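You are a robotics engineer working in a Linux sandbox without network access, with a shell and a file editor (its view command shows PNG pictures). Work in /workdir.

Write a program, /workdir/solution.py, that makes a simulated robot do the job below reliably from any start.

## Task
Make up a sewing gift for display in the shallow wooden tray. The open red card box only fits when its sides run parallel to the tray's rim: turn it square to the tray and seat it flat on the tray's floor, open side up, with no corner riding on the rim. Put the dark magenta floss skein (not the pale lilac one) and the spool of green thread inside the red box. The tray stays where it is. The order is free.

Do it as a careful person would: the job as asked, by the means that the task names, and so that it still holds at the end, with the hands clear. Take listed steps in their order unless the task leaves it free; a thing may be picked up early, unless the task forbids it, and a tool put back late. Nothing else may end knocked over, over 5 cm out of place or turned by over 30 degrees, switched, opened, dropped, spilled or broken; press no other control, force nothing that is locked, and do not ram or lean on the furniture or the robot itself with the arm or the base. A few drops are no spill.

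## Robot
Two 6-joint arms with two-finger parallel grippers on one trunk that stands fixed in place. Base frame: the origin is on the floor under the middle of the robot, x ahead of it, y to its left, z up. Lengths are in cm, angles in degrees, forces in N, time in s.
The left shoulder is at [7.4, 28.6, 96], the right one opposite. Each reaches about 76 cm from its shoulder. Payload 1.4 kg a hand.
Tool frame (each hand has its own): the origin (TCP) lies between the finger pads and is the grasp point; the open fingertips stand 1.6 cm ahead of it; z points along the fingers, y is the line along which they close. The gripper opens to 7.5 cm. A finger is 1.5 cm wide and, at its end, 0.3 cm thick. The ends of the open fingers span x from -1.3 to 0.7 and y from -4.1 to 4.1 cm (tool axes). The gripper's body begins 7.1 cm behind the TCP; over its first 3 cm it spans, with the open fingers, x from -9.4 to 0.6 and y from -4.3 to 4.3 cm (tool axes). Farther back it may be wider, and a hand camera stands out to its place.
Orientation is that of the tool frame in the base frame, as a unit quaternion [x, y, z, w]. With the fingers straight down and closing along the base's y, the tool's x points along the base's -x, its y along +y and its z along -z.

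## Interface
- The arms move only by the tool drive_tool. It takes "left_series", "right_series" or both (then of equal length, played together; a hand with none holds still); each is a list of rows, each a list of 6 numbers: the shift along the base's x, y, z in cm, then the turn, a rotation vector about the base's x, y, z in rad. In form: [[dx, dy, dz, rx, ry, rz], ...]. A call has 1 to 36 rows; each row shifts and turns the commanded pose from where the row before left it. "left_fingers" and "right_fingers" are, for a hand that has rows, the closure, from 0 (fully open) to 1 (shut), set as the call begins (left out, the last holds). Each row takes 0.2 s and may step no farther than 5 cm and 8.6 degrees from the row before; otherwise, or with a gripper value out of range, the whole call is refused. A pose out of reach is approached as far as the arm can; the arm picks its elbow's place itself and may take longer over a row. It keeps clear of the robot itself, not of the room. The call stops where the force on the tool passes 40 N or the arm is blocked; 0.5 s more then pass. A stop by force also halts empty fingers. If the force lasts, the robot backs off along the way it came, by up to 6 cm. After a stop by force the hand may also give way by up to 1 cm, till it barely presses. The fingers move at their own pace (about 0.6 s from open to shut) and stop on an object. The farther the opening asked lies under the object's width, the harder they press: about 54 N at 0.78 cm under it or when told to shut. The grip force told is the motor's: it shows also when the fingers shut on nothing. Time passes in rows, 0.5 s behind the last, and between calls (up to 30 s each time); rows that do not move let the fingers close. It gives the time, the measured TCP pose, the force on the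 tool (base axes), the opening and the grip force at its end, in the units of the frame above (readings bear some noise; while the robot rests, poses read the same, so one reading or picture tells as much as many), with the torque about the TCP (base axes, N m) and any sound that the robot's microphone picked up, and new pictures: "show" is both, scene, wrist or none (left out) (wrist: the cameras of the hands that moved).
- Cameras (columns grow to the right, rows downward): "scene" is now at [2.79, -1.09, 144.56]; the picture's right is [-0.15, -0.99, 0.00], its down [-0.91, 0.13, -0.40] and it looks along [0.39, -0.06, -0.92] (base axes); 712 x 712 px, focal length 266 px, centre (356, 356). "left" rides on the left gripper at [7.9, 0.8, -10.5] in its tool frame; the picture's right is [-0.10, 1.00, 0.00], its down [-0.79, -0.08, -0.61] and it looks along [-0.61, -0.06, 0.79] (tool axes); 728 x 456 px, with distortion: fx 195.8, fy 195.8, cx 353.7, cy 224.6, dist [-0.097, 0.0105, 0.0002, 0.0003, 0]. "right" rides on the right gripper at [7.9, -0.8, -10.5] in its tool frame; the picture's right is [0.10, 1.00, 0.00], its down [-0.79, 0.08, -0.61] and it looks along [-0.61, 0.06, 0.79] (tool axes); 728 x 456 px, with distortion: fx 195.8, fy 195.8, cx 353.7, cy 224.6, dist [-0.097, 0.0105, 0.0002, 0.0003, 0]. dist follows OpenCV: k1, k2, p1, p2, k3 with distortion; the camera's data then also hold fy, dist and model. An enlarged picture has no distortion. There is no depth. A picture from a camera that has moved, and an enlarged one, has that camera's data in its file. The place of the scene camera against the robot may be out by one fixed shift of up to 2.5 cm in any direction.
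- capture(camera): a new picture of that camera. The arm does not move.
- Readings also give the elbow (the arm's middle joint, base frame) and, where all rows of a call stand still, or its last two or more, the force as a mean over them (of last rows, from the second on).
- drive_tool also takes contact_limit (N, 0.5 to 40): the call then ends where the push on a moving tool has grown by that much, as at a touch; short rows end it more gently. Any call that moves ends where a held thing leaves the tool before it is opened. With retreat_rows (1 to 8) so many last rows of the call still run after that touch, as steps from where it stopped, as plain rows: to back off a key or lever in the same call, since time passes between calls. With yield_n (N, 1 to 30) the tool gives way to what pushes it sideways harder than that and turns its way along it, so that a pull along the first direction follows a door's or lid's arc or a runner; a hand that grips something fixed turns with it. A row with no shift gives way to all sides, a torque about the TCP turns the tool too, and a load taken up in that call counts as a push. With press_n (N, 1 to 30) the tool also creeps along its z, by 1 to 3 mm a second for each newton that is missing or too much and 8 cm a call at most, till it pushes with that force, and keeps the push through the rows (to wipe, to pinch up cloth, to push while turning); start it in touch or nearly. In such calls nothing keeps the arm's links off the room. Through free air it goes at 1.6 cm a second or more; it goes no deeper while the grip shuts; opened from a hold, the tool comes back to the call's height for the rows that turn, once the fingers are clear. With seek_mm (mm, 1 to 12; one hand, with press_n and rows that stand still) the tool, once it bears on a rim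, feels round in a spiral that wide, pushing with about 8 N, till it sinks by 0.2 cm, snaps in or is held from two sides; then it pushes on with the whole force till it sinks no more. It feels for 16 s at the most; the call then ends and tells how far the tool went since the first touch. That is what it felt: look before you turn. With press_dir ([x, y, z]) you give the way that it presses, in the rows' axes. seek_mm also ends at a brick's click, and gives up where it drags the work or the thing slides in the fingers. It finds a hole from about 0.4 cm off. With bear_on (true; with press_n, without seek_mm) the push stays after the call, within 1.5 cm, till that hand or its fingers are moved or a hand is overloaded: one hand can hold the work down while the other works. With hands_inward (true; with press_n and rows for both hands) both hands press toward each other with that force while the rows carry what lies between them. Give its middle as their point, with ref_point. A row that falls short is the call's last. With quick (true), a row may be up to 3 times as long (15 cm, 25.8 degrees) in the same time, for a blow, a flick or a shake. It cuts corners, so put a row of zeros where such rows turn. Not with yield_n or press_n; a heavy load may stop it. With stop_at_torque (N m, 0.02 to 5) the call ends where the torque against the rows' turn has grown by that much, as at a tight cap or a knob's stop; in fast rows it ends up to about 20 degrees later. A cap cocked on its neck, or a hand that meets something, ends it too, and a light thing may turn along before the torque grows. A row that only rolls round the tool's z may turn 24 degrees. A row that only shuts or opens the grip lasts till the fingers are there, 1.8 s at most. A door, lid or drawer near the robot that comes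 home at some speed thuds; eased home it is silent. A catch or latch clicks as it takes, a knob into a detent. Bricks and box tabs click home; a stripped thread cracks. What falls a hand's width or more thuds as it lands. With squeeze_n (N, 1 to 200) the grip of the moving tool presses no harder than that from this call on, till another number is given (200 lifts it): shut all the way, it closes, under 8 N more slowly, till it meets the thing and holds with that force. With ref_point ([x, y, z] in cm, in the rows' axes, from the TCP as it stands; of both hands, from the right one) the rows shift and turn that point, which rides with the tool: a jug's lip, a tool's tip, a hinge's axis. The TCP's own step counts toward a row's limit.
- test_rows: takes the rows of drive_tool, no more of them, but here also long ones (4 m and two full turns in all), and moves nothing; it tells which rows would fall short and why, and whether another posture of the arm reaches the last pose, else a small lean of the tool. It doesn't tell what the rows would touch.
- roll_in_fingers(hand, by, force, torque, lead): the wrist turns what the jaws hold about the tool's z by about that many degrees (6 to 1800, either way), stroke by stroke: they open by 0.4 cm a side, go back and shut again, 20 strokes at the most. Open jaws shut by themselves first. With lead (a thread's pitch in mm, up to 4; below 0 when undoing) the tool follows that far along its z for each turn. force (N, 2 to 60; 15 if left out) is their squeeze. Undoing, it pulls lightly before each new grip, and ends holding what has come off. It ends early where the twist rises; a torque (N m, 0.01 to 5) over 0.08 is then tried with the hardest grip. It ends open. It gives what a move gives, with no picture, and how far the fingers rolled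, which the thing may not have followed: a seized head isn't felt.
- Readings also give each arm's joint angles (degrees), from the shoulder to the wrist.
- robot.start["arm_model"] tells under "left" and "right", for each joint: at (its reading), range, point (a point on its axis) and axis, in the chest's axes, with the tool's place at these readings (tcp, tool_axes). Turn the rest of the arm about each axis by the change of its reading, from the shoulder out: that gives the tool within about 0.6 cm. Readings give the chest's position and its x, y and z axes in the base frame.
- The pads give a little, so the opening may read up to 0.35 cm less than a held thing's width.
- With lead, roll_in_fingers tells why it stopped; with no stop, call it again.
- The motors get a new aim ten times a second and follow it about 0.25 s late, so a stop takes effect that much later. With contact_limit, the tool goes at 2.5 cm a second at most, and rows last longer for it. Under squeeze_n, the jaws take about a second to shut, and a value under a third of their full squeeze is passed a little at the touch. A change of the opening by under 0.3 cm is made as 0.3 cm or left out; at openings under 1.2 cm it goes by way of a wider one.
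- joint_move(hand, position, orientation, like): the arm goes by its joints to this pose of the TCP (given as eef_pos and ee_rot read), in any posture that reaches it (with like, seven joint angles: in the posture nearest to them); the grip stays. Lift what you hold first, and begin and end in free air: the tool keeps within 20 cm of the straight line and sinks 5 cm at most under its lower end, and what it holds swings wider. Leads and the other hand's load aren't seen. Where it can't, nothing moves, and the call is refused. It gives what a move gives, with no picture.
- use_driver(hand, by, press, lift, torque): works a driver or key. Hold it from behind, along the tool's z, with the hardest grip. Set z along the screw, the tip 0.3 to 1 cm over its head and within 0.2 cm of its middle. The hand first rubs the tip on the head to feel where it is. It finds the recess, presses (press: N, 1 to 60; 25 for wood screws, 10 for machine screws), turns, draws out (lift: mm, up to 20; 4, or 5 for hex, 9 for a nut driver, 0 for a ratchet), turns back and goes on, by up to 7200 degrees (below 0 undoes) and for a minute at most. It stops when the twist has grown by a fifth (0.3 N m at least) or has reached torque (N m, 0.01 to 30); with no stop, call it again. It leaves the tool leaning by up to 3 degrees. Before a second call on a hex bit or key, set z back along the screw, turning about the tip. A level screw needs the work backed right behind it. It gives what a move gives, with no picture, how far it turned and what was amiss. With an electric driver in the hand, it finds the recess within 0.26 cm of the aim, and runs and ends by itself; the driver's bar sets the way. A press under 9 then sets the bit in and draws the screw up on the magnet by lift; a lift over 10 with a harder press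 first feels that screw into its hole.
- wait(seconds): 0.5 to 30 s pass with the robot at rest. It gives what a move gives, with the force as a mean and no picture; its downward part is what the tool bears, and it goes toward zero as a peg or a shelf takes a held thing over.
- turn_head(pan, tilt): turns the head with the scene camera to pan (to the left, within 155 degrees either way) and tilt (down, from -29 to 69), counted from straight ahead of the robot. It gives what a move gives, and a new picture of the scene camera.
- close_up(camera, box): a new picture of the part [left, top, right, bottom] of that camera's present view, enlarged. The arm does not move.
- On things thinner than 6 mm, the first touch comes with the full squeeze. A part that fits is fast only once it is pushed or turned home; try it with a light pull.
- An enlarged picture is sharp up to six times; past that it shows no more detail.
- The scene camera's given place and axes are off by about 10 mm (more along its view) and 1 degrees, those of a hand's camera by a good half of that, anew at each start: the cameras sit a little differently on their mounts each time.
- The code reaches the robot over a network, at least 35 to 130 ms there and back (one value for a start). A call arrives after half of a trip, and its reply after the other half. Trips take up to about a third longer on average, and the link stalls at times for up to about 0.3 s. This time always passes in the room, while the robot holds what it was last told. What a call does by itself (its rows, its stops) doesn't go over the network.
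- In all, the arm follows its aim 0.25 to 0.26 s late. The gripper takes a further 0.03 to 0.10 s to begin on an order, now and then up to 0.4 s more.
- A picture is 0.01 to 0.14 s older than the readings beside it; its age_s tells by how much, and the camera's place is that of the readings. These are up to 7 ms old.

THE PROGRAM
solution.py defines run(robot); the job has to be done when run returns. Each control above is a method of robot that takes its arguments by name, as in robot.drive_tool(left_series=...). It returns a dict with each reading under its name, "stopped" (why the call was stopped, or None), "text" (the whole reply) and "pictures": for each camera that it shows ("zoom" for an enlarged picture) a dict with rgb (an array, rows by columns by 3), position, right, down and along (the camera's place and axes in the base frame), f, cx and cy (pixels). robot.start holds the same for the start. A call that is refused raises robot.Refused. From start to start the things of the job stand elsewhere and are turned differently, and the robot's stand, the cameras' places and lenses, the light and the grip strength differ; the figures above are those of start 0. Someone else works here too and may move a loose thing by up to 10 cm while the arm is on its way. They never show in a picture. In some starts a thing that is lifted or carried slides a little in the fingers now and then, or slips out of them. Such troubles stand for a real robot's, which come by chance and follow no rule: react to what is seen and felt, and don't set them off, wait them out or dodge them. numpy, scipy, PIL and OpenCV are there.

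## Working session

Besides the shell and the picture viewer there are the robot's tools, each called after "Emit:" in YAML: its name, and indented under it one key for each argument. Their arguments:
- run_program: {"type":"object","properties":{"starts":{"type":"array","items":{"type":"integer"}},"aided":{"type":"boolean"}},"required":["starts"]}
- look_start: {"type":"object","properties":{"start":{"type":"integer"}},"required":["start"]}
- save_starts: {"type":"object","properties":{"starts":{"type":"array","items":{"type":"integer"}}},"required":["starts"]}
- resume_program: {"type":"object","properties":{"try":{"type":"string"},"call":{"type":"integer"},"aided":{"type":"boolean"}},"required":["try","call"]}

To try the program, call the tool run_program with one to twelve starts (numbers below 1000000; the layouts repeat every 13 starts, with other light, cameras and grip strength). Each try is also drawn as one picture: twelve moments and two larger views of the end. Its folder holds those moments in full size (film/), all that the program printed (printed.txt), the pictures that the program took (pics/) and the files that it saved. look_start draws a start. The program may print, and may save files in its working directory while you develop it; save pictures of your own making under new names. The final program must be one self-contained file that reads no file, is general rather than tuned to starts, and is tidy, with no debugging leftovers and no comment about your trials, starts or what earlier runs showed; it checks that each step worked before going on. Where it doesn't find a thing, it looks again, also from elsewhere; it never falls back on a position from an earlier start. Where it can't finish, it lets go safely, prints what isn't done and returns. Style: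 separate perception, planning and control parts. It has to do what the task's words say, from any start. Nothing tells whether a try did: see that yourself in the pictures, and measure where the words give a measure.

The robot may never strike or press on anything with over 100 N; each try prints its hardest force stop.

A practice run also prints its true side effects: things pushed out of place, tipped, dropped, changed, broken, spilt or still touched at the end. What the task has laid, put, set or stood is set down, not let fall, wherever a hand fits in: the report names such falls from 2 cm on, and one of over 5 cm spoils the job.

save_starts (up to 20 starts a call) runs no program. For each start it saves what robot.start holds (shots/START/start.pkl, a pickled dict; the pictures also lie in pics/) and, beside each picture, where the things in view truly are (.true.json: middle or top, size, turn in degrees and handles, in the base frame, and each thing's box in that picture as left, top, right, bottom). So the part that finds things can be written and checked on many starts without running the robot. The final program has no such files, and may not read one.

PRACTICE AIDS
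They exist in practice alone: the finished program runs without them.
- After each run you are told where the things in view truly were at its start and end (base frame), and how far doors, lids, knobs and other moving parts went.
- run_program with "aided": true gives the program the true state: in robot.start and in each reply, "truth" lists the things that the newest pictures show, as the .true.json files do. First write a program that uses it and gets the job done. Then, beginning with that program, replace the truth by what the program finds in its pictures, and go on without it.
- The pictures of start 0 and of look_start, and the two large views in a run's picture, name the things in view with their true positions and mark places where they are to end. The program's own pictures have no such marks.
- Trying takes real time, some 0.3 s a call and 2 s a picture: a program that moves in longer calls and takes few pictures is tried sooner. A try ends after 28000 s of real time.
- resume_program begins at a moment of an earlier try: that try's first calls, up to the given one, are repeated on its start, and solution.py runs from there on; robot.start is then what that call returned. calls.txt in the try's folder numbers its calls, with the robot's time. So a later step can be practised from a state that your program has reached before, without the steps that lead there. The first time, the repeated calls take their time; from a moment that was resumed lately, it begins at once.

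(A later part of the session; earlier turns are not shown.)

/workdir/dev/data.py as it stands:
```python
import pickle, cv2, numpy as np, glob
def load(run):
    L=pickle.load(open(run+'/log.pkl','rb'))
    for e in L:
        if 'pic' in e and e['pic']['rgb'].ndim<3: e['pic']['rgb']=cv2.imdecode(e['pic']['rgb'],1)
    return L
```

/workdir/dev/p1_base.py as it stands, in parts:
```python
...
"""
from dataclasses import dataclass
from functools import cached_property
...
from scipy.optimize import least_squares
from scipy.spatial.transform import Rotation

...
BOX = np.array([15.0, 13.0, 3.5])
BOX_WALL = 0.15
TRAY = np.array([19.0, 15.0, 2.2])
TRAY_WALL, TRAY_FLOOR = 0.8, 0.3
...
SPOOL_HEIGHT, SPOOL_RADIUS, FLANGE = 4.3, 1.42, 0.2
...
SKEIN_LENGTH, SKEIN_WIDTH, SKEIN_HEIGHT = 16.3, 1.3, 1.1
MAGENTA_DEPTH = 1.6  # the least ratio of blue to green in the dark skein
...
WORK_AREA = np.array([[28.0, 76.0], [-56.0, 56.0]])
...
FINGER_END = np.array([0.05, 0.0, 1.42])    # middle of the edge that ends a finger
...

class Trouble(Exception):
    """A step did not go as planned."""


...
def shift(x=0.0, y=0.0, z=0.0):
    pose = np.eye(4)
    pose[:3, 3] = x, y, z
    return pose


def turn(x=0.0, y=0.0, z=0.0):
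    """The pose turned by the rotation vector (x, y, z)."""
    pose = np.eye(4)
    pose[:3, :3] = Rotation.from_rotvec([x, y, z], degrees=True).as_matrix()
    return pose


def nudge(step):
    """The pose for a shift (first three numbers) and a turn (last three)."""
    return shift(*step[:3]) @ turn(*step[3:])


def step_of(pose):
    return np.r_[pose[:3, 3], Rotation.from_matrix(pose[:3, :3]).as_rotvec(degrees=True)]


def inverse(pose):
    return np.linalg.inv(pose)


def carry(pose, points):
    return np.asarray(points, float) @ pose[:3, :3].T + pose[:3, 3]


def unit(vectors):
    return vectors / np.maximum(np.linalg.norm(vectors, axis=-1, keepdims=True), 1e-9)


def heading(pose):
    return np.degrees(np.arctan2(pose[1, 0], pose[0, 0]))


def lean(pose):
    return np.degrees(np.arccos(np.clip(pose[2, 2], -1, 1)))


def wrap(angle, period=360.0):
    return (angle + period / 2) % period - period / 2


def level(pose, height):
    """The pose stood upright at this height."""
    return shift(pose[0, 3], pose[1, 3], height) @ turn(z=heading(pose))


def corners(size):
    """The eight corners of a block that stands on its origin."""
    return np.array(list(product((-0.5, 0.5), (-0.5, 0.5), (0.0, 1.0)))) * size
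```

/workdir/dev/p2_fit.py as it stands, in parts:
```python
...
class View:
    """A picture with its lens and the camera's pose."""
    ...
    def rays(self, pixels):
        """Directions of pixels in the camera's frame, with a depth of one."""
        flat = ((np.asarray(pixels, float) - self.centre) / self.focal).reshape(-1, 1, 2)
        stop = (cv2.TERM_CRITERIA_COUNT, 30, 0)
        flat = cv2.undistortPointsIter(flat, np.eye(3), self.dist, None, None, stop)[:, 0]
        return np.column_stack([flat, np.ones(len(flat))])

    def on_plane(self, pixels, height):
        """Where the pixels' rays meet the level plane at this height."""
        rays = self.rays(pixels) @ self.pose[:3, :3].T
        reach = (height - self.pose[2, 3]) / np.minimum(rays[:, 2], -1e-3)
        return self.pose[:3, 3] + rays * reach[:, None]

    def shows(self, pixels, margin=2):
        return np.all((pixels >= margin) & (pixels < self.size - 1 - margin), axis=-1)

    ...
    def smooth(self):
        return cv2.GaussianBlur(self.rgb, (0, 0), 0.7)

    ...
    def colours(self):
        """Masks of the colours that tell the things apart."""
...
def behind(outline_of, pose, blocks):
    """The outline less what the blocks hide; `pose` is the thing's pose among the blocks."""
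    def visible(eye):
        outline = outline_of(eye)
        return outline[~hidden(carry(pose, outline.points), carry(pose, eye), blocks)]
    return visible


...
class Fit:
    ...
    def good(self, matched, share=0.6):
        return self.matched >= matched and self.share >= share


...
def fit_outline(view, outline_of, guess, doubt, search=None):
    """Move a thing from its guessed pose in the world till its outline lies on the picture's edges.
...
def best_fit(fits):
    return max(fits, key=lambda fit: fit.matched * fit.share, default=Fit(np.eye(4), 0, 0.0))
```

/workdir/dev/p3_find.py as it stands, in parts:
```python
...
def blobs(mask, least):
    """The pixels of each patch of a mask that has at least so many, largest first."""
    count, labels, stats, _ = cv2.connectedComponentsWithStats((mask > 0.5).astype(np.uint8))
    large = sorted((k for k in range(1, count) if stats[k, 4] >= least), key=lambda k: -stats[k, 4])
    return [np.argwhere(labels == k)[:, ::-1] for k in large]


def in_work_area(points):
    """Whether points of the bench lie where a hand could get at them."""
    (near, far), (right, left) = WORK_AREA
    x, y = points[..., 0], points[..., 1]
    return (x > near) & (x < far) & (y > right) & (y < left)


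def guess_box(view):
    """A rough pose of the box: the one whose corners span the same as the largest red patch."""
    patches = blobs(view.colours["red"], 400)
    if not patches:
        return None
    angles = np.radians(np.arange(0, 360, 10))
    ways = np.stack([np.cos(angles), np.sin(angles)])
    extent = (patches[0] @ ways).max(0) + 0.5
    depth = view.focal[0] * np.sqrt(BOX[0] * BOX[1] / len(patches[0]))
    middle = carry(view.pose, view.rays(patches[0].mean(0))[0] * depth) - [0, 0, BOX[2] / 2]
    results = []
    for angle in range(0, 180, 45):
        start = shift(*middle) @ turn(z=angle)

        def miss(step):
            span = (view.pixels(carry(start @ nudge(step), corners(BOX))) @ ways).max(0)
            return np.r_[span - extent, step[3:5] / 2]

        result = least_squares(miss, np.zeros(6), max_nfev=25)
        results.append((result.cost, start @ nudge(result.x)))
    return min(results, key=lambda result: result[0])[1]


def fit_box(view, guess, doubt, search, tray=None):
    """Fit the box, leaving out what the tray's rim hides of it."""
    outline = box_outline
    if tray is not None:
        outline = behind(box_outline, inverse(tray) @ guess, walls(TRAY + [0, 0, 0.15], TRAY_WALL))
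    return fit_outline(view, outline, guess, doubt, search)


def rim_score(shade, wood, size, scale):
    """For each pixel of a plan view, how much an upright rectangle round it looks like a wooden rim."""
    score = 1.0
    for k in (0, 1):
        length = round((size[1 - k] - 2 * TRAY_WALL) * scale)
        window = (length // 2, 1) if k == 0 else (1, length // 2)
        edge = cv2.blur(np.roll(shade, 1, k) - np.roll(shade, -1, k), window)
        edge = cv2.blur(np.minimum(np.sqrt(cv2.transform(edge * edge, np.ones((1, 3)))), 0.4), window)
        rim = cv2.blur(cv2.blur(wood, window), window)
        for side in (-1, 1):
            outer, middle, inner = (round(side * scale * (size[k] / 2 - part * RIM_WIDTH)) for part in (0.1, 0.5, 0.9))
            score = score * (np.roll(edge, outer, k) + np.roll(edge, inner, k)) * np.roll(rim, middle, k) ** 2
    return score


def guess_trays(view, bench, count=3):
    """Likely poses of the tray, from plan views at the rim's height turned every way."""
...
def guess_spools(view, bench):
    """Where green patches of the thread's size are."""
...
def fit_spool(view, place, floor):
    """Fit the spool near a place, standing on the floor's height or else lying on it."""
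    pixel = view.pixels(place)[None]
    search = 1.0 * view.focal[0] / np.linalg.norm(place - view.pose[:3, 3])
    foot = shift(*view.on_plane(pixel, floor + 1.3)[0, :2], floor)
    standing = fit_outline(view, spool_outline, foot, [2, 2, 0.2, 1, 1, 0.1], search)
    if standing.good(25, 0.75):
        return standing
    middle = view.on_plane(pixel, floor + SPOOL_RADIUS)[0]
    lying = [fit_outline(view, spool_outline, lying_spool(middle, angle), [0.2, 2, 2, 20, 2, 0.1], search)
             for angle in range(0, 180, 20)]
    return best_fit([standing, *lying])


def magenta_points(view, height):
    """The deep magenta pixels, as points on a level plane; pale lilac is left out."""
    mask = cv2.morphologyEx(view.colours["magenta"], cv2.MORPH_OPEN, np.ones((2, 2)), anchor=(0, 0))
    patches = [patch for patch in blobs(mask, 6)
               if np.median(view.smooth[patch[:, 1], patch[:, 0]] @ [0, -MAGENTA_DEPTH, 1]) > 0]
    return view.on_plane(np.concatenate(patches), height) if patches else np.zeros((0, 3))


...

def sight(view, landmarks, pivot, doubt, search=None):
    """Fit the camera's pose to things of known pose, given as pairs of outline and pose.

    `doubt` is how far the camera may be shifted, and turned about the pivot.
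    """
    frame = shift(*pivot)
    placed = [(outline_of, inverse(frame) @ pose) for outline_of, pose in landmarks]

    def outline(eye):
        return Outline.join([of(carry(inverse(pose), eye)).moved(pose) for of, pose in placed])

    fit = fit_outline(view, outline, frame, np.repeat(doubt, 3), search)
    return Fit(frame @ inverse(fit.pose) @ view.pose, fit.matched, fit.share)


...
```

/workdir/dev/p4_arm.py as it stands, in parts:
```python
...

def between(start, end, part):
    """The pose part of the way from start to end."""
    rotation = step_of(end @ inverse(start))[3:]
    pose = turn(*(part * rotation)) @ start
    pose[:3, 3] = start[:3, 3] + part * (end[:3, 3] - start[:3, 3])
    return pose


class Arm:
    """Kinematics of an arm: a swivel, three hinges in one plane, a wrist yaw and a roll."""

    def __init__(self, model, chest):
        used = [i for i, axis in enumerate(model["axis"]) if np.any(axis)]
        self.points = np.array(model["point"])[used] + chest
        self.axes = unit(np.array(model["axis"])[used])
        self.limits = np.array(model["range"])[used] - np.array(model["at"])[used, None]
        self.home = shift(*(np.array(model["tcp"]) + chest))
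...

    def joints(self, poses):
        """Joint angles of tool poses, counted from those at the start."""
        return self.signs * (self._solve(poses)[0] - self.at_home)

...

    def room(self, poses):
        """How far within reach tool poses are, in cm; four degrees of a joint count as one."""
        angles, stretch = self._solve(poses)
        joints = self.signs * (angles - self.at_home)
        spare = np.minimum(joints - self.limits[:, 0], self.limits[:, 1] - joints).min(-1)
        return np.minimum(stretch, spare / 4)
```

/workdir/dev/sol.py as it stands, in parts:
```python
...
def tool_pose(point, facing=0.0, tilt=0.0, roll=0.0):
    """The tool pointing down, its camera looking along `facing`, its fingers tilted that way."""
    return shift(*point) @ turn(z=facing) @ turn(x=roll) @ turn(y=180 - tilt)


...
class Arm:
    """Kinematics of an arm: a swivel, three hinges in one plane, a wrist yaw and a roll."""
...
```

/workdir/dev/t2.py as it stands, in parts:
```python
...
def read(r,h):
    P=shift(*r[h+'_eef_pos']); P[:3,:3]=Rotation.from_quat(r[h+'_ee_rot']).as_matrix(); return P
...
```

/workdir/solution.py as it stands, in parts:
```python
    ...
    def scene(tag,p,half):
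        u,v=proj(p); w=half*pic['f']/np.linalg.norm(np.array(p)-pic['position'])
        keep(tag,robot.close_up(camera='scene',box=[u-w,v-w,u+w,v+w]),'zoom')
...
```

```bash
cd /workdir; cat > dev/p5_plan.py <<'E'
# ----------------------------------------------------------------------------
# Planning: grips and goals
# ----------------------------------------------------------------------------

def ring(size, height):
    """Points round a rectangle at a height."""
    loop = np.array([[-1, -1], [1, -1], [1, 1], [-1, 1], [-1, -1]]) * size[:2] / 2
    points = np.concatenate([np.linspace(a, b, 24) for a, b in zip(loop, loop[1:])])
    return np.column_stack([points, np.full(len(points), height)])


SURFACES = {
    "tray": ring(TRAY - TRAY_WALL, TRAY[2]),
    "box": np.vstack([ring(BOX, BOX[2] * part) for part in (0.4, 0.7, 1.0)]),
    "skein": np.vstack([ring(np.array([SKEIN_LENGTH, SKEIN_WIDTH]), SKEIN_HEIGHT * part) for part in (0.4, 0.9)]),
    "spool": np.array([[SPOOL_RADIUS * np.cos(angle), SPOOL_RADIUS * np.sin(angle), height]
                       for angle in np.radians(range(0, 360, 20)) for height in np.linspace(0, SPOOL_HEIGHT, 5)]),
}


@dataclass
class Plan:
    """Which hand takes a thing, the tool's pose in the thing's frame, and the thing's poses at its goal."""
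    hand: "Hand"
    grip: np.ndarray
    stages: np.ndarray
    cost: float

    @property
    def goal(self):
        return self.stages[-1]


def surface(scene, names):
    """Points on those of the named things that were found."""
    return np.vstack([carry(scene.poses[name], SURFACES[name]) for name in names if name in scene.poses]
                     + [np.zeros((1, 3))])


def hand_spheres(opening):
    """Spheres that cover the fingers, the gripper's body and the camera: centres and radii."""
    along, across = np.array([-0.39, 0, -0.92]), np.array([0.92, 0, -0.39])
    fingers = [FINGER_END + back * along + edge * (0.45 + 0.18 * back) * across + [0, side * (opening / 2 + 0.2), 0]
               for back, edge, side in product((0.3, 1.4, 2.6, 4.0, 5.5), (-1, 1), (-1, 1))]
    body = [(x, y, -9.3) for x, y in product((-1.6, -7.2), (-2.1, 2.1))] + [(8.5, 0, -11.2)]
    return np.array(fingers + body), np.array([0.3] * len(fingers) + [3.0] * len(body))


def shortfall(value, least, ample):
    """A cost that is nil from `ample` up, rises to four at `least` and is infinite below."""
    return np.where(value < least, np.inf, 4 * (np.maximum(ample - value, 0) / (ample - least)) ** 2)


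def strain(hand, tools, opening, obstacles, bench):
    """How ill tool poses suit a hand, by its reach and by its distance from the obstacles."""
    room = np.minimum(hand.room(tools), hand.room(shift(z=HOVER) @ tools))
    cost = 2 * shortfall(room, 0.6, 3.5)
    centres, radii = hand_spheres(opening)
    within = np.isfinite(cost)
    points = centres @ np.swapaxes(tools[within][:, :3, :3], 1, 2) + tools[within][:, None, :3, 3]
    gap = (cKDTree(obstacles).query(points, distance_upper_bound=5)[0] - radii).min(1, initial=9)
    height = (points[..., 2] - radii)[:, radii > 1].min(1, initial=bench + 9) - bench
    cost[within] += 2 * shortfall(gap, 0.1, 1.3) + shortfall(height, 1.2, 3.5)
    return cost


def grip_at(end, facing, tilt, roll=0.0):
    """The tool's pose that has the fingers' ends at this point."""
    return tool_pose(end, facing, tilt, roll) @ shift(*-FINGER_END)


def resting(name, pose):
    """The level frame under a thing, with x along it if it lies."""
    if name == "spool" and is_lying(pose):
        middle = carry(pose, [0, 0, SPOOL_HEIGHT / 2])
        return level(shift(*middle) @ pose @ shift(*-carry(inverse(pose), 0 * middle)) @ turn(y=-90),
                     0) if False else shift(*middle[:2], middle[2] - SPOOL_RADIUS) @ turn(z=heading(pose @ turn(y=-90)))
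    return pose


def list_grips(name, pose):
    """The ways to take a thing, as tool poses in its frame, and how little each is liked."""
    tilts = np.arange(5, 36, 5)
    if name == "box":
        options = [(grip_at((end * (BOX[0] - BOX_WALL) / 2, along, BOX[2] - BOX_BITE), facing, tilt),
                    (along / 4) ** 2 + ((tilt - 20) / 12) ** 2)
                   for end, facing, along, tilt in product((-1, 1), (-90, 90), range(-4, 5, 2), tilts)]
    elif name == "skein":
        options = [(grip_at((along, 0, 0), facing, tilt, roll), (along / 2) ** 2 + ((tilt - 20) / 12) ** 2 + (roll / 12) ** 2)
                   for facing, along, tilt, roll in product((0, 180), (-3, -1.5, 0, 1.5, 3), tilts, range(-30, 31, 10))]
    elif is_lying(pose):
        options = [(grip_at((0, 0, 0.4), facing, tilt, roll), ((tilt - 20) / 12) ** 2 + (roll / 12) ** 2)
                   for facing, tilt, roll in product((0, 180), tilts, range(-20, 21, 10))]
    else:
        options = [(grip_at((0, 0, SPOOL_BITE), facing, tilt), ((tilt - 20) / 12) ** 2)
                   for facing, tilt in product(range(0, 360, 15), tilts)]
    grips, costs = map(np.array, zip(*options))
    return inverse(pose) @ resting(name, pose) @ grips, costs


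def tipped(low, angle):
    """The box's pose when it is tipped about the long bottom edge on side `low` (1 or -1)."""
    edge = shift(y=low * BOX[1] / 2)
    return edge @ turn(x=-low * angle) @ inverse(edge)


def diagonals(box):
    """The four ways in which the skein fits on the box's floor."""
    return [box @ shift(z=BOX_WALL) @ turn(z=angle) for angle in (DIAGONAL, -DIAGONAL, 180 + DIAGONAL, 180 - DIAGONAL)]


def free_spots(scene):
    """The roomiest spot in each quarter of the box's floor, beside the skein or the place kept for it."""
    box = scene.poses["box"]
    skein = scene.poses["skein"] if scene.in_box("skein") else diagonals(box)[0]
    taken = cKDTree(np.vstack([SURFACES["box"], carry(inverse(box) @ skein, SURFACES["skein"])])[:, :2])
    quarter = np.array(list(product(np.arange(0, BOX[0] / 2, 0.25), np.arange(0, BOX[1] / 2, 0.25))))
    spots = [quarter * signs for signs in product((-1, 1), (-1, 1))]
    free = [taken.query(points)[0] for points in spots]
    return [box @ shift(*points[room.argmax()], BOX_WALL)
            for points, room in zip(spots, free) if room.max() > SPOOL_RADIUS + 1.2]


def list_goals(name, scene):
    """Where the task wants a thing: for each choice its poses on the way in, the last being final."""
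    if name == "box":
        seats = [scene.poses["tray"] @ shift(z=TRAY_FLOOR) @ turn(z=angle) for angle in (0, 180)]
        return np.array([[seat @ tipped(low, TIPPING), seat] for seat, low in product(seats, (-1, 1))])
    if name == "skein":
        axis = shift(z=SKEIN_HEIGHT / 2)
        return np.array([[pose @ axis @ turn(x=roll) @ inverse(axis)]
                         for pose, roll in product(diagonals(scene.poses["box"]), (0, -10, 10, -20, 20))])
    attitude = inverse(resting(name, scene.poses[name])) @ scene.poses[name]
    return np.array([[spot @ turn(z=angle) @ attitude] for spot, angle in product(free_spots(scene), range(0, 360, 15))])


def list_stopovers(name, scene):
    """Free places on the bench before the robot, from which a thing can be taken anew."""
    pose = scene.poses[name]
    attitude = inverse(resting(name, pose)) @ pose
    others = cKDTree(surface(scene, [other for other in SURFACES if other != name])[:, :2])
    goals = [shift(x, y, scene.bench) @ turn(z=angle) @ attitude
             for x, y, angle in product((43, 47), range(-30, 31, 5), range(0, 360, 30))]
    return np.array([[goal] for goal in goals
                     if others.query(carry(goal, SURFACES[name])[:, :2])[0].min() > 2.5
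                     and all(np.linalg.norm((goal - other)[:2, 3]) > 8 for key, other in scene.poses.items() if key != name)])


def rank_plans(name, scene, hands, goals):
    """For each goal and hand the best grip, as plans in order of their cost."""
    pose, plans = scene.poses[name], []
    if not len(goals):
        return plans
    others = [other for other in SURFACES if other != name]
    at_pick = surface(scene, others)
    at_goal = surface(scene, [other for other in others if (name, other) != ("box", "tray")])
    loose = cKDTree(surface(scene, [other for other in ("skein", "spool") if other != name and name != "box"]))
    crowding = np.array([shortfall(loose.query(carry(goal[-1], SURFACES[name]))[0].min(), 0.3, 1.2) for goal in goals])
    all_grips, liking = list_grips(name, pose)
    take_opening, leave_opening = OPENINGS[name]
    for hand in hands:
        picking = liking + strain(hand, pose @ all_grips, take_opening, at_pick, scene.bench)
        usable = np.argsort(picking)[:min(150, np.isfinite(picking).sum())]
        if not len(usable):
            continue
        grips = all_grips[usable]
        placing = strain(hand, goals[:, :, None] @ grips, leave_opening, at_goal, scene.bench).max(1)
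        for goal, crowded, costs in zip(goals, crowding, placing + picking[usable]):
            swing = step_of(goal[-1] @ inverse(pose))[3:]
            cost = costs.min() + crowded + np.sum((swing / [20, 20, 120]) ** 2)
            if np.isfinite(cost):
                plans.append(Plan(hand, grips[costs.argmin()], goal, cost))
    return sorted(plans, key=lambda plan: plan.cost)


def plan_move(name, scene, hands):
    """A plan that takes a thing to its goal, or else to a stopover from which that can be done."""
    direct = rank_plans(name, scene, hands, list_goals(name, scene))
    if direct:
        return direct[0], True
    for plan in rank_plans(name, scene, hands, list_stopovers(name, scene))[:40]:
        later = replace(scene, poses={**scene.poses, name: plan.goal})
        if rank_plans(name, later, hands, list_goals(name, later)):
            return plan, False
    raise Trouble(f"no hand can take the {name} to its place")


E
python3 - <<'E'
s=open('/workdir/dev/p5_plan.py').read()
a=s.index("        return level(shift(*middle) @ pose"); b=s.index("    return pose\n\n\ndef list_grips")
s=s[:a]+"        return shift(*middle[:2], middle[2] - SPOOL_RADIUS) @ turn(z=heading(pose @ turn(y=-90)))\n"+s[b:]
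open('/workdir/dev/p5_plan.py','w').write(s)
s=open('/workdir/dev/p1_base.py').read()
s=s.replace("from dataclasses import dataclass","from dataclasses import dataclass, replace").replace("from scipy.spatial.transform","from scipy.spatial import cKDTree\nfrom scipy.spatial.transform")
s=s.replace('''

class Trouble''','''
# How the things are handled.
OPENINGS = {"box": (3.6, 1.3), "skein": (3.8, 2.6), "spool": (6.0, 4.2)}  # to take a thing, and to leave it
BOX_BITE = 2.0    # how deep the fingers reach down the box's wall
SPOOL_BITE = 1.2  # how far above the spool's foot they end
HOVER = 6.0       # how far above a grip the hand stops to look
TIPPING = 9.0     # the box's slant as it enters the tray
DIAGONAL = 39.8   # the skein's angle to the box's length


class Trouble''')
s=s.replace('''def corners(size)''','''def is_lying(pose):
    return abs(pose[2, 2]) < 0.7


def corners(size)''')
open('/workdir/dev/p1_base.py','w').write(s)
E
cat dev/p[1-5]_*.py > dev/sol.py
cat > dev/t9.py <<'E'
import sys,time,json,pickle; sys.path.insert(0,'/workdir/dev')
import sol as S; from sol import *
np.set_printoptions(precision=1, suppress=True, linewidth=200)
@dataclass
class Sc:
    bench: float
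    poses: dict
    def in_box(self,n): return n in self.poses and np.linalg.norm((self.poses[n]-self.poses['box'])[:2,3])<7
class H:
    def __init__(s,st,side): s.side=side; s.arm=Arm(st['arm_model'][side],np.array(st['chest position']))
    def room(s,t): return s.arm.room(t)
def desc(T):
    f=heading(T@turn(z=90))+90; f=wrap(np.degrees(np.arctan2(T[1,1],T[0,1]))-90)
    return '%s face %4.0f tilt %2.0f roll %3.0f'%(T[:2,3],f,np.degrees(np.arcsin(-T[2,0])),np.degrees(np.arcsin(T[2,1])))
rng=np.random.default_rng(int(sys.argv[1]) if len(sys.argv)>1 else 0); pert=len(sys.argv)>1
for i in range(13):
    st=pickle.load(open(f'/workdir/shots/{i}/start.pkl','rb')); hands=[H(st,'left'),H(st,'right')]
    T={t['name']:t for t in json.load(open(f'/workdir/shots/{i}/pics/000_scene.true.json'))['things'] if 'centre' in t}
    def tp(n,dy=0): t=T[n]; return shift(t['centre'][0],t['centre'][1],76)@turn(z=t['yaw']+dy)
    sc=Sc(76.,dict(tray=tp('floss tray'),box=tp('red gift box'),skein=tp('magenta floss skein',-44.6),spool=tp('thread spool')))
    for n in ('box','skein','spool'):
        if pert:
            while 1:
                a=rng.uniform(0,6.3); p=shift(*(rng.uniform(6,10)*np.array([np.cos(a),np.sin(a)])))@sc.poses[n]@turn(z=rng.uniform(-30,30))
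                pts=carry(p,SURFACES[n])[:,:2]
                if pts[:,0].min()>33 and cKDTree(surface(sc,[o for o in SURFACES if o!=n])[:,:2]).query(pts)[0].min()>1 and np.linalg.norm((p-sc.poses['tray'])[:2,3])>9: break
            sc.poses[n]=p
        for k in range(2):
            t0=time.time()
            try: p,direct=plan_move(n,sc,hands)
            except Trouble as e:
                print(i,n,'FAIL',sc.poses[n][:2,3],heading(sc.poses[n])); sc.poses[n]=list_goals(n,sc)[0][-1]; break
            a=sc.poses[n]@p.grip; b=p.goal@p.grip
            if not pert or p.cost>9 or not direct: print('%2d %5s %5s %s cost %4.1f  pick %s room %.1f | place %s room %.1f  t %.1f'%(i,n,p.hand.side,'' if direct else 'STOP',p.cost,desc(a),p.hand.room(a),desc(b),p.hand.room(b),time.time()-t0))
            sc.poses[n]=p.goal
            if direct: break
E
python3 dev/t9.py
```

```text
 0   box right  cost  0.0  pick [ 47.  -36.1] face   12 tilt 20 roll   0 room 15.3 | place [53.1 -8.4] face    0 tilt 20 roll   0 room 5.0  t 0.0
 0 skein  left  cost  0.5  pick [48.3 23.2] face  -39 tilt 25 roll   0 room 15.8 | place [53.  -0.7] face  -50 tilt 25 roll  10 room 4.3  t 0.1
 0 spool right  cost  0.0  pick [ 42.4 -16.3] face   43 tilt 20 roll   0 room 15.7 | place [50.4 -5.1] face   45 tilt 20 roll   0 room 6.1  t 0.2
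 1   box right  cost  0.1  pick [ 38.5 -35.5] face  -53 tilt 20 roll   0 room 12.3 | place [41.7  4.3] face  -20 tilt 20 roll   0 room 5.3  t 0.0
 1 skein  left  cost  0.2  pick [45.  36.5] face  -17 tilt 20 roll   0 room 16.1 | place [44.3 10.9] face   30 tilt 20 roll   0 room 12.5  t 0.2
 1 spool right  cost  0.3  pick [ 47.3 -18.2] face   27 tilt 25 roll   0 room 16.2 | place [45.5  6.4] face   25 tilt 25 roll   0 room 5.3  t 0.1
 2   box right  cost  0.5  pick [ 35.4 -25.5] face  -60 tilt 25 roll   0 room 10.9 | place [52.9 -3.4] face    0 tilt 25 roll   0 room 4.5  t 0.0
 2 skein  left  cost  0.4  pick [44.1 36. ] face    0 tilt 25 roll   0 room 13.7 | place [53.1  4.4] face  -50 tilt 25 roll   0 room 5.4  t 0.2
 2 spool  left  cost  0.2  pick [39.8  5.7] face  -41 tilt 25 roll   0 room 15.9 | place [50.4  0.6] face  -45 tilt 25 roll   0 room 6.0  t 0.2
 3   box right  cost  0.5  pick [ 47.3 -39.1] face    9 tilt 25 roll   0 room 16.4 | place [55.9 -8.4] face    0 tilt 25 roll   0 room 4.4  t 0.0
 3 skein  left  cost  2.2  pick [55.9 27.3] face  -25 tilt 30 roll   0 room 11.0 | place [57.   0.6] face  -50 tilt 29 roll  10 room 3.6  t 0.1
 3 spool right  cost  0.8  pick [ 50.  -16.6] face    6 tilt 30 roll   0 room 15.2 | place [55.1 -4.8] face    0 tilt 30 roll   0 room 5.3  t 0.1
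 4   box right  cost  2.2  pick [ 52.9 -17.1] face  -50 tilt 30 roll   0 room 7.6 | place [48.4  2.8] face   91 tilt 30 roll   0 room 4.3  t 0.0
 4 skein  left  cost  0.8  pick [47.2 29.2] face   23 tilt 25 roll   0 room 15.9 | place [55.3  3.8] face  -39 tilt 25 roll  10 room 4.3  t 0.1
 4 spool  left  cost  0.3  pick [40.4  6.4] face  -51 tilt 25 roll   0 room 16.1 | place [51.7  1.2] face  -44 tilt 25 roll   0 room 5.1  t 0.2
 5   box right  cost  0.5  pick [ 39.9 -33. ] face  -67 tilt 25 roll   0 room 13.2 | place [52.  -3.2] face   -2 tilt 25 roll   0 room 5.1  t 0.0
 5 skein  left  cost  0.3  pick [53.6 36.6] face   13 tilt 20 roll   0 room 9.3 | place [52.4  4. ] face   48 tilt 20 roll -10 room 5.0  t 0.2
 5 spool  left  cost  0.7  pick [ 35.7 -16.9] face  -26 tilt 30 roll   0 room 4.7 | place [54.9  0.7] face  -32 tilt 30 roll   0 room 4.5  t 0.1
 6   box right  cost  0.3  pick [ 48.  -17.5] face   16 tilt 25 roll   0 room 15.3 | place [37.  14.3] face   55 tilt 25 roll   0 room 5.2  t 0.0
 6 skein  left  cost  0.0  pick [55.2 37.5] face  -49 tilt 20 roll   0 room 5.7 | place [43.3 10.9] face  -75 tilt 20 roll   0 room 14.0  t 0.3
 6 spool  left  cost  0.0  pick [42.9 -5.5] face    4 tilt 20 roll   0 room 4.7 | place [38.3 10.3] face   10 tilt 20 roll   0 room 15.6  t 0.2
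 7   box right  cost  0.2  pick [ 51.  -37.5] face   59 tilt 20 roll   0 room 8.8 | place [53.1 -8.4] face    0 tilt 20 roll   0 room 5.0  t 0.0
 7 skein  left  cost  0.5  pick [49.4 29.2] face  -55 tilt 25 roll   0 room 13.4 | place [53.  -0.7] face  -50 tilt 25 roll  10 room 4.3  t 0.1
 7 spool right  cost  0.0  pick [37.1 -7.5] face   52 tilt 20 roll   0 room 15.3 | place [50.4 -5.1] face   45 tilt 20 roll   0 room 6.1  t 0.2
 8   box right  cost  0.2  pick [ 51.8 -31.3] face   56 tilt 20 roll   0 room 9.3 | place [53.1 -8.4] face    0 tilt 20 roll   0 room 5.0  t 0.0
 8 skein  left  cost  0.5  pick [49.3 32.1] face  -77 tilt 25 roll   0 room 8.8 | place [53.  -0.7] face  -50 tilt 25 roll  10 room 4.3  t 0.1
 8 spool right  cost  0.0  pick [41.7  2.9] face   43 tilt 20 roll   0 room 8.7 | place [50.4 -5.1] face   45 tilt 20 roll   0 room 6.0  t 0.2
 9   box right  cost  1.1  pick [ 47.2 -37.4] face  -69 tilt 15 roll   0 room 12.1 | place [45.9 -1.9] face  -60 tilt 15 roll   0 room 4.0  t 0.0
 9 skein  left  cost  2.0  pick [65.  29.6] face   24 tilt 29 roll -10 room 3.6 | place [50.9  3.6] face  -10 tilt 29 roll -10 room 10.4  t 0.1
 9 spool right  cost  0.1  pick [ 54.5 -14.4] face   66 tilt 20 roll   0 room 4.9 | place [49.4 -1.3] face   60 tilt 20 roll   0 room 4.7  t 0.1
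10   box right  cost  0.2  pick [ 45.9 -28.8] face  -23 tilt 25 roll   0 room 15.1 | place [52.9 -3.4] face    0 tilt 25 roll   0 room 4.6  t 0.0
10 skein  left  cost  0.3  pick [45.7 27.4] face   -1 tilt 25 roll   0 room 14.5 | place [53.1  4.4] face  -50 tilt 25 roll   0 room 5.4  t 0.2
10 spool right  cost  0.3  pick [ 36.3 -17.5] face   -4 tilt 25 roll   0 room 10.5 | place [50.2  0.2] face   -0 tilt 25 roll   0 room 4.7  t 0.1
11   box right  cost  0.2  pick [ 51.9 -40.7] face    8 tilt 25 roll   0 room 11.7 | place [52.9 -3.4] face    0 tilt 25 roll   0 room 4.5  t 0.0
11 skein  left  cost  0.2  pick [45.7 28.2] face  -38 tilt 25 roll   0 room 15.2 | place [53.1  4.4] face  -50 tilt 25 roll   0 room 5.4  t 0.2
11 spool  left  cost  0.2  pick [41.1  9.6] face  -47 tilt 25 roll   0 room 15.4 | place [50.4  0.6] face  -45 tilt 25 roll   0 room 6.0  t 0.1
12   box right  cost  0.0  pick [ 49.9 -33.6] face  -16 tilt 20 roll   0 room 12.9 | place [52.1 -8.3] face   -4 tilt 20 roll   0 room 5.6  t 0.0
12 skein  left  cost  0.5  pick [50.2 28.9] face  -95 tilt 25 roll   0 room 5.1 | place [52.7 -0.5] face  -54 tilt 25 roll  10 room 4.8  t 0.2
12 spool right  cost  0.0  pick [ 40.2 -16.4] face   44 tilt 20 roll   0 room 14.3 | place [49.8 -4.7] face   41 tilt 20 roll   0 room 6.5  t 0.2
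```

```bash
cd /workdir; export OMP_NUM_THREADS=1; for s in 1 2 3 4 5 6 7 8; do python3 dev/t9.py $s; done
```

```text
 9 skein  left  cost 10.9  pick [70.2 33.4] face   53 tilt 26 roll -30 room 3.4 | place [48.   4.4] face  -10 tilt 28 roll -20 room 14.7  t 0.1
```

```bash
cd /workdir; python3 - <<'E'
s=open('dev/p5_plan.py').read()
a=s.index('def list_stopovers'); 
s=s[:a]+'''def plan_move(name, scene, hands):
    """The easiest hand, grip and goal for taking a thing to its place."""
    pose, goals, plans = scene.poses[name], list_goals(name, scene), []
    if not len(goals):
        raise Trouble(f"there is no room for the {name}")
    others = [other for other in SURFACES if other != name]
    at_pick = surface(scene, others)
    at_goal = surface(scene, [other for other in others if (name, other) != ("box", "tray")])
    loose = cKDTree(surface(scene, [other for other in others if name != "box" and other in ("skein", "spool")]))
    gaps = np.array([loose.query(carry(goal[-1], SURFACES[name]))[0].min() for goal in goals])
    swings = np.array([step_of(goal[-1] @ inverse(pose))[3:] for goal in goals])
    goal_costs = shortfall(gaps, 0.3, 1.2) + np.sum((swings / [20, 20, 120]) ** 2, 1)
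    grips, liking = list_grips(name, pose)
    take, leave = OPENINGS[name]
    for hand in hands:
        picking = liking + strain(hand, pose @ grips, take, at_pick, scene.bench)
        best = np.argsort(picking)[:150]
        placing = strain(hand, goals[:, :, None] @ grips[best], leave, at_goal, scene.bench).max(1)
        costs = goal_costs[:, None] + placing + picking[best]
        goal, grip = np.unravel_index(costs.argmin(), costs.shape)
        plans.append(Plan(hand, grips[best[grip]], goals[goal], costs.min()))
    plan = min(plans, key=lambda plan: plan.cost)
    if not np.isfinite(plan.cost):
        raise Trouble(f"no hand can take the {name} to its place")
    return plan


def carrying_height(name, scene, start, end):
    """How high a thing's foot has to be to pass over all that lies near its way."""
    way = cKDTree(np.linspace(start[:2, 3], end[:2, 3], 40))
    points = surface(scene, [other for other in SURFACES if other != name])
    near = way.query(points[:, :2])[0] < np.linalg.norm(SURFACES[name][:, :2], axis=1).max() + 3
    return max(points[near, 2].max(initial=scene.bench), start[2, 3], end[2, 3]) + 1.4


'''
open('dev/p5_plan.py','w').write(s)

s=open('dev/p1_base.py').read()
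s=s.replace("from dataclasses import dataclass, replace","from collections import Counter\nfrom dataclasses import dataclass")
open('dev/p1_base.py','w').write(s)

s=open('dev/p4_arm.py').read()
a=s.index("    def joints(self, poses)"); b=s.index("    def room(self")
s=s[:a]+s[b:]
s=s.rstrip()+'''

    def facing(self, pose):
        """The way that the tool faces, counted so that the wrist can turn from any one to any other."""
        swivel = np.degrees(np.arctan2(*(pose[:2, 3] - self.points[0, :2])[::-1]))
        return swivel + wrap(heading(pose @ turn(z=90)) - 90 - swivel)

    def rows(self, start, end, pace):
        """Rows for drive_tool that ease from one pose to another, at about `pace` cm a row."""
        first, last = self.facing(start), self.facing(end)
        slant = turn(z=-first) @ start
        change = step_of(turn(z=-last) @ end @ inverse(slant))[3:]
        way = end[:3, 3] - start[:3, 3]
        angle = abs(last - first) + np.linalg.norm(change)
        count = max(2, int(np.ceil(max(np.linalg.norm(way) / pace, angle / min(5, 3 * pace)))))
        parts = np.linspace(0, 1, count + 1)
        parts = parts ** 2 * (3 - 2 * parts)
        turns = [turn(z=first + part * (last - first)) @ turn(*(part * change)) for part in parts]
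        return [[*(way * share), *np.radians(step_of(after @ inverse(before))[3:])]
                for share, before, after in zip(np.diff(parts), turns, turns[1:])]


'''
a=s.index("def between"); b=s.index("class Arm")
s=s[:a]+s[b:]
open('dev/p4_arm.py','w').write(s)

s=open('dev/p3_find.py').read()
a=s.index('def guess_box'); b=s.index('def fit_box')
s=s[:a]+'''def guess_box(view):
    """A rough pose of the box: the one whose corners span the same as the largest red patch on the bench."""
    angles = np.radians(np.arange(0, 360, 10))
    ways = np.stack([np.cos(angles), np.sin(angles)])
    for patch in blobs(view.colours["red"], 400):
        depth = view.focal[0] * np.sqrt(BOX[0] * BOX[1] / len(patch))
        middle = carry(view.pose, view.rays(patch.mean(0))[0] * depth) - [0, 0, BOX[2] / 2]
        if not in_work_area(middle):
            continue
        extent = (patch @ ways).max(0) + 0.5

        def miss(step):
            span = (view.pixels(carry(shift(*middle) @ nudge(step), corners(BOX))) @ ways).max(0)
            return np.r_[span - extent, step[3:5] / 2]

        results = [least_squares(miss, [0, 0, 0, 0, 0, angle], max_nfev=25) for angle in range(-60, 91, 45)]
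        return shift(*middle) @ nudge(min(results, key=lambda result: result.cost).x)
    return None


'''+s[b:]
a=s.index('def magenta_points'); b=s.index('def sight')
s=s[:a]+'''def magenta_pixels(view):
    """The pixels of deep magenta; pale lilac is left out."""
    mask = cv2.morphologyEx(view.colours["magenta"], cv2.MORPH_OPEN, np.ones((2, 2)), anchor=(0, 0))
    patches = [patch for patch in blobs(mask, 6)
               if np.median(view.smooth[patch[:, 1], patch[:, 0]] @ [0, -MAGENTA_DEPTH, 1]) > 0]
    return np.concatenate(patches) if patches else np.zeros((0, 2))


def magenta_points(view, height):
    pixels = magenta_pixels(view)
    return view.on_plane(pixels, height) if len(pixels) else np.zeros((0, 3))


def strand(points):
    """The two ends of a level row of points, and the share of the points that lie in the row."""
    near = np.ones(len(points), bool)
    for width in (2.0, 1.2, 1.0):
        middle = points[near].mean(0)
        way = np.linalg.svd(points[near] - middle, full_matrices=False)[2][0]
        across = np.abs((points - middle)[:, :2] @ [-way[1], way[0]])
        near = across <= max(width, np.percentile(across, 30))
    return middle + np.outer(np.percentile((points[near] - middle) @ way, [0.2, 99.8]), way), near.mean()


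def skein_between(first, second):
    """The skein's pose with its axis from one point to another."""
    way = second - first
    angles = np.degrees([np.arctan2(way[1], way[0]), np.arcsin(unit(way)[2])])
    return shift(*(first + second) / 2) @ turn(z=angles[0]) @ turn(y=-angles[1]) @ shift(z=-SKEIN_HEIGHT / 2)


def rest_skein(view, ends, scene):
    """The lowest pose of the skein, with its ends on the rays to these points, that passes over all rims."""
    eye, best = view.pose[:3, 3], None
    tops = np.vstack([carry(scene.poses[name], SURFACES[name]) for name in ("tray", "box")])
    for rises in product(np.arange(0, 6, 0.4), repeat=2):
        points = ends + (eye - ends) * (np.array(rises) / (eye - ends)[:, 2])[:, None]
        pose, length = skein_between(*points), np.linalg.norm(points[1] - points[0])
        x, y, z = carry(inverse(pose), tops).T
        depth = z[(np.abs(x) < length / 2 - 0.5) & (np.abs(y) < 0.4)].max(initial=0)
        cost = sum(rises) + 20 * depth + 2 * max(length - SKEIN_LENGTH - 0.5, 0)
        if best is None or cost < best[0]:
            best = cost, pose
    return best[1]


def find_skein(view, scene):
    """The pose of the long row of magenta in the work area, or None."""
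    points = magenta_points(view, scene.bench + SKEIN_HEIGHT / 2)
    points = points[in_work_area(points)]
    if len(points) < 30:
        return None
    cells = np.round((points[:, :2] - points[:, :2].min(0)) * 2).astype(int)
    grid = np.zeros(cells.max(0) + 1, bool)
    grid[tuple(cells.T)] = True
    groups = ndimage.label(ndimage.maximum_filter(grid, 10))[0][tuple(cells.T)]
    for group in np.argsort(-np.bincount(groups))[:3]:
        if np.sum(groups == group) >= 30:
            ends, straight = strand(points[groups == group])
            if 0.6 < np.linalg.norm(ends[1] - ends[0]) / SKEIN_LENGTH < 1.3 and straight > 0.8:
                return rest_skein(view, ends, scene)
    return None


def track_skein(view, guess):
    """The skein's pose in the plane of a guess, reckoned from the end nearer to the camera, or None."""
    pixels = magenta_pixels(view)
    if len(pixels) < 40:
        return None
    local = copy(view)
    local.pose = inverse(guess) @ view.pose
    points = local.on_plane(pixels, SKEIN_HEIGHT / 2)
    points = points[(np.abs(points[:, 0]) < SKEIN_LENGTH / 2 + 4) & (np.abs(points[:, 1]) < 3.5)]
    if len(points) < 40:
        return None
    ends = strand(points)[0]
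    ends = ends[np.argsort(ends[:, 0])]
    length, pose = np.linalg.norm(ends[1] - ends[0]), skein_between(*ends)
    if length < 4:
        return None
    toward = np.sign(carry(inverse(pose), local.pose[:3, 3])[0])
    return guess @ pose @ shift(toward * (length - SKEIN_LENGTH) / 2)


def find_spool(view, scene):
    """The pose of the spool of green thread, or None."""
    fit = best_fit([fit_spool(view, place, scene.floor(place)) for place in guess_spools(view, scene.bench)[:3]])
    return fit.pose if fit.good(18, 0.45) else None


'''+s[b:]
s=s.replace("if standing.good(25, 0.75):","if standing.good(28, 0.7):")
s=s.rstrip()+'''


# ----------------------------------------------------------------------------
# Perception: the whole scene
# ----------------------------------------------------------------------------

@dataclass
class Scene:
    """The bench's height and the poses of the things that were found."""
    bench: float
    poses: dict

    def within(self, name, points, margin=0.0):
        """Whether all the points lie over the tray or the box."""
        local = carry(inverse(self.poses[name]), points)
        return bool(np.all(np.abs(local[..., :2]) < {"tray": TRAY, "box": BOX}[name][:2] / 2 + margin))

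    def floor(self, point):
        """The height of what a thing stands on at this point."""
        if self.within("box", point):
            return self.poses["box"][2, 3] + BOX_WALL
        return self.bench + TRAY_FLOOR * self.within("tray", point)

    def in_box(self, name):
        """Whether the skein or the spool lies between the box's walls and down on its floor."""
        if name not in self.poses:
            return False
        axis = {"skein": [[x, 0, SKEIN_HEIGHT / 2] for x in (-0.4 * SKEIN_LENGTH, 0.4 * SKEIN_LENGTH)],
                "spool": [[0, 0, SPOOL_HEIGHT / 2]]}[name]
        points = carry(self.poses[name], axis)
        heights = carry(inverse(self.poses["box"]), points)[:, 2]
        return self.within("box", points) and heights.max() < {"skein": 2.0, "spool": BOX[2]}[name]

    def seated(self):
        """Whether the box stands flat on the tray's floor, square to its rim."""
        box = inverse(self.poses["tray"]) @ self.poses["box"]
        return (lean(box) < 3 and abs(box[2, 3] - TRAY_FLOOR) < 0.9 and abs(wrap(heading(box), 180)) < 5
                and self.within("tray", carry(self.poses["box"], corners(BOX))))

    def unfinished(self):
        """The things that are not in their place, in the order in which to take them."""
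        loose = [name for name in ("skein", "spool") if not self.in_box(name)]
        if self.seated():
            return loose
        in_tray = [name for name in loose if name in self.poses and self.within("tray", self.poses[name][:3, 3], 1)]
        return in_tray + ["box"] + [name for name in loose if name not in in_tray]


class Head:
    """The head camera. Its frame, set level with the bench, serves as the world."""

    def __init__(self, robot):
        self.robot, self.plain, self.aim, self.tray = robot, None, None, None
        self.levelling = np.eye(4)

    def view(self, picture):
        view = View(picture)
        view.pose = self.levelling @ view.pose
        return view

    def zoom(self, point, reach):
        """An enlarged picture of what lies within `reach` of a point."""
        half = min(reach * self.plain.focal[0] / np.linalg.norm(point - self.plain.pose[:3, 3]), 300)
        middle = np.clip(self.plain.pixels(point), half, self.plain.size - half)
        box = [float(edge) for edge in (*(middle - half), *(middle + half))]
        return self.view(self.robot.close_up(camera="scene", box=box)["pictures"]["zoom"])

    def find_tray(self, wide, bench, box):
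        """A rough pose of the tray: where it last was, under the box, or wherever a rim shows."""
        def fits(guesses):
            return [fit_tray(wide, guess, [1, 1, 0.7, 1.5, 1.5, 4], 4, box) for guess in guesses]

        fit = best_fit(fits([level(box, bench)] + ([] if self.tray is None else [self.tray])))
        if not fit.good(60, 0.75):
            fit = best_fit([fit, *fits(guess_trays(wide, bench))])
        return fit.pose if fit.good(40, 0.55) else None

    def survey(self, pan, tilt):
        """The scene, or None if the box or the tray does not show."""
        if self.aim != (pan, tilt):
            reply, self.aim = self.robot.turn_head(pan=pan, tilt=tilt), (pan, tilt)
        else:
            reply = self.robot.capture(camera="scene")
        self.plain = self.view(reply["pictures"]["scene"])
        guess = guess_box(self.plain)
        if guess is None:
            return None
        near_box = self.zoom(guess[:3, 3], 16)
        box = fit_box(near_box, guess, [5, 5, 5, 8, 8, 10], 30)
        if not box.good(40, 0.5):
            return None
        wide = self.zoom(np.r_[WORK_AREA.mean(1), box.pose[2, 3]], 56)
        guess = self.find_tray(wide, box.pose[2, 3] if self.tray is None else self.tray[2, 3], box.pose)
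        if guess is None:
            return None
        near_tray = near_box if np.linalg.norm((guess - box.pose)[:2, 3]) < 3 else self.zoom(guess[:3, 3], 16)
        tray = fit_tray(near_tray, guess, [0.5, 0.5, 0.7, 1.5, 1.5, 2], None, box.pose)
        box = fit_box(near_box, box.pose, [2, 2, 2, 4, 4, 4], 6, tray.pose)
        if not (tray.good(35, 0.55) and box.good(35, 0.7)):
            return None
        scene = self.set_level(box.pose, tray.pose, [self.plain, wide, near_box])
        look_for_loose(wide, scene)
        return scene

    def set_level(self, box, tray, views):
        """Turn the world so that the tray stands level in it, and the box too if it stands flat."""
        flat = lean(inverse(tray) @ box) < 3
        up = unit(tray[:3, 2] + 2 * flat * box[:3, 2])
        pivot = shift(*tray[:3, 3])
        change = pivot @ turn(*np.degrees(np.cross(up, [0, 0, 1]))) @ inverse(pivot)
        self.levelling = change @ self.levelling
        for view in views:
            view.pose = change @ view.pose
        self.tray = level(tray, tray[2, 3])
        return Scene(tray[2, 3], {"tray": self.tray, "box": change @ box})


def look_for_loose(view, scene):
    """Add the skein and the spool to the scene, if they are missing from it and show in the view."""
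    for name, find in (("skein", find_skein), ("spool", find_spool)):
        pose = scene.poses[name] if name in scene.poses else find(view, scene)
        if pose is not None:
            scene.poses[name] = pose


'''
s=s.replace('''def rim_score''','''def fit_tray(view, guess, doubt, search, box):
    """Fit the tray, leaving out what the box hides of it."""
    block = corners(BOX + [0.3, 0.3, 0.15])[[0, -1]]
    return fit_outline(view, behind(tray_outline, inverse(box) @ guess, [block]), guess, doubt, search)


def rim_score''')
open('dev/p3_find.py','w').write(s)
s=open('dev/p1_base.py').read()
s=s.replace("from dataclasses","from copy import copy\nfrom dataclasses")
# move surfaces to the geometry part
p=open('dev/p5_plan.py').read()
a=p.index('def ring'); b=p.index('@dataclass\nclass Plan')
s=s.rstrip()+'\n\n\n'+p[a:b].replace("SURFACES = {","# Points on each thing, for keeping clear of it.\nSURFACES = {")
p=p[:a]+p[b:]
open('dev/p1_base.py','w').write(s); open('dev/p5_plan.py','w').write(p)
E
sed -n 1,60p dev/t2.py
```

```text
import sys; sys.path.insert(0,'/workdir/dev')
from data import *; import sol as S; from sol import *
np.set_printoptions(precision=2, suppress=True, linewidth=160)
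def read(r,h):
    P=shift(*r[h+'_eef_pos']); P[:3,:3]=Rotation.from_quat(r[h+'_ee_rot']).as_matrix(); return P
def apexes(v,mount):
    m=cv2.morphologyEx(v.colours['black'].astype(np.uint8),cv2.MORPH_OPEN,np.ones((3,3)))
    n,lab,st,_=cv2.connectedComponentsWithStats(m)
    ks=sorted([k for k in range(1,n) if st[k,4]>3000],key=lambda k:st[k,0])
    out=[]
    for k in ks:
        ys,xs=np.nonzero(lab==k); px=np.c_[xs,ys]
        r=v.rays(px)@mount[:3,:3].T
        el=np.arctan2(r[:,2],-r[:,0])
        top=el>el.max()-0.004
        p=unit(r[top]).mean(0); 
        out.append(p)
    return out
rows=[]
for run in sorted(glob.glob('/workdir/runs/00[45]_*')):
    for e in load(run):
        if 'tips' not in e['tag']: continue
        h=e['tag'].split()[0]; v=View(e['pic']); mount=inverse(read(e['read'],h))@v.pose
        a=apexes(v,mount); w=e['read'][h+'_gripper_width']
        if len(a)!=2: print(run[-11:],h,len(a)); continue
        # rays scaled to equal distance from the camera in the xz plane
        a=[p/np.hypot(p[0],p[2]) for p in a]
        sep=a[1][1]-a[0][1]; D=(w+0.2)/sep
        P=[mount[:3,3]+p*D for p in a]
        print(run[-11:],h,'w',w,'sep %.4f'%sep,'mid',(P[0]+P[1])/2,'diff',P[1]-P[0],mount[:3,3])
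        if '004' in run: rows.append((P[0]+P[1])/2)
print(np.mean(rows,0),np.std(rows,0))
print('----')
L=load('/workdir/runs/005_start15')
e=L[0]; v=View(e['pic']); mount=inverse(read(e['read'],'right'))@v.pose
a=apexes(v,mount); a=[p/np.hypot(p[0],p[2]) for p in a]; D=(7.5+0.34)/(a[1][1]-a[0][1])
apex_cam=carry(inverse(mount),[mount[:3,3]+p*D for p in a]).mean(0)
t=e['truth']['red gift box']; B=shift(*t['centre'][:2],76)@turn(z=t['yaw'])
for e in L:
    if e['tag']!='right low': continue
    v=View(e['pic']); f=fit_outline(v,box_outline,inverse(v.pose)@B,[4,4,4,6,6,6],(60,40,25,12,8,5,3,2,2))
    cam=B@inverse(f.pose); R=read(e['read'],'right')
    print(f.matched,round(f.share,2),'read',R[:3,3],'apex by cam',carry(cam,apex_cam),'apex by read',carry(R,[0.7,0,1.0]),'rot',step_of(cam@inverse(v.pose))[3:],np.sqrt(np.diag(f.spread)))
```

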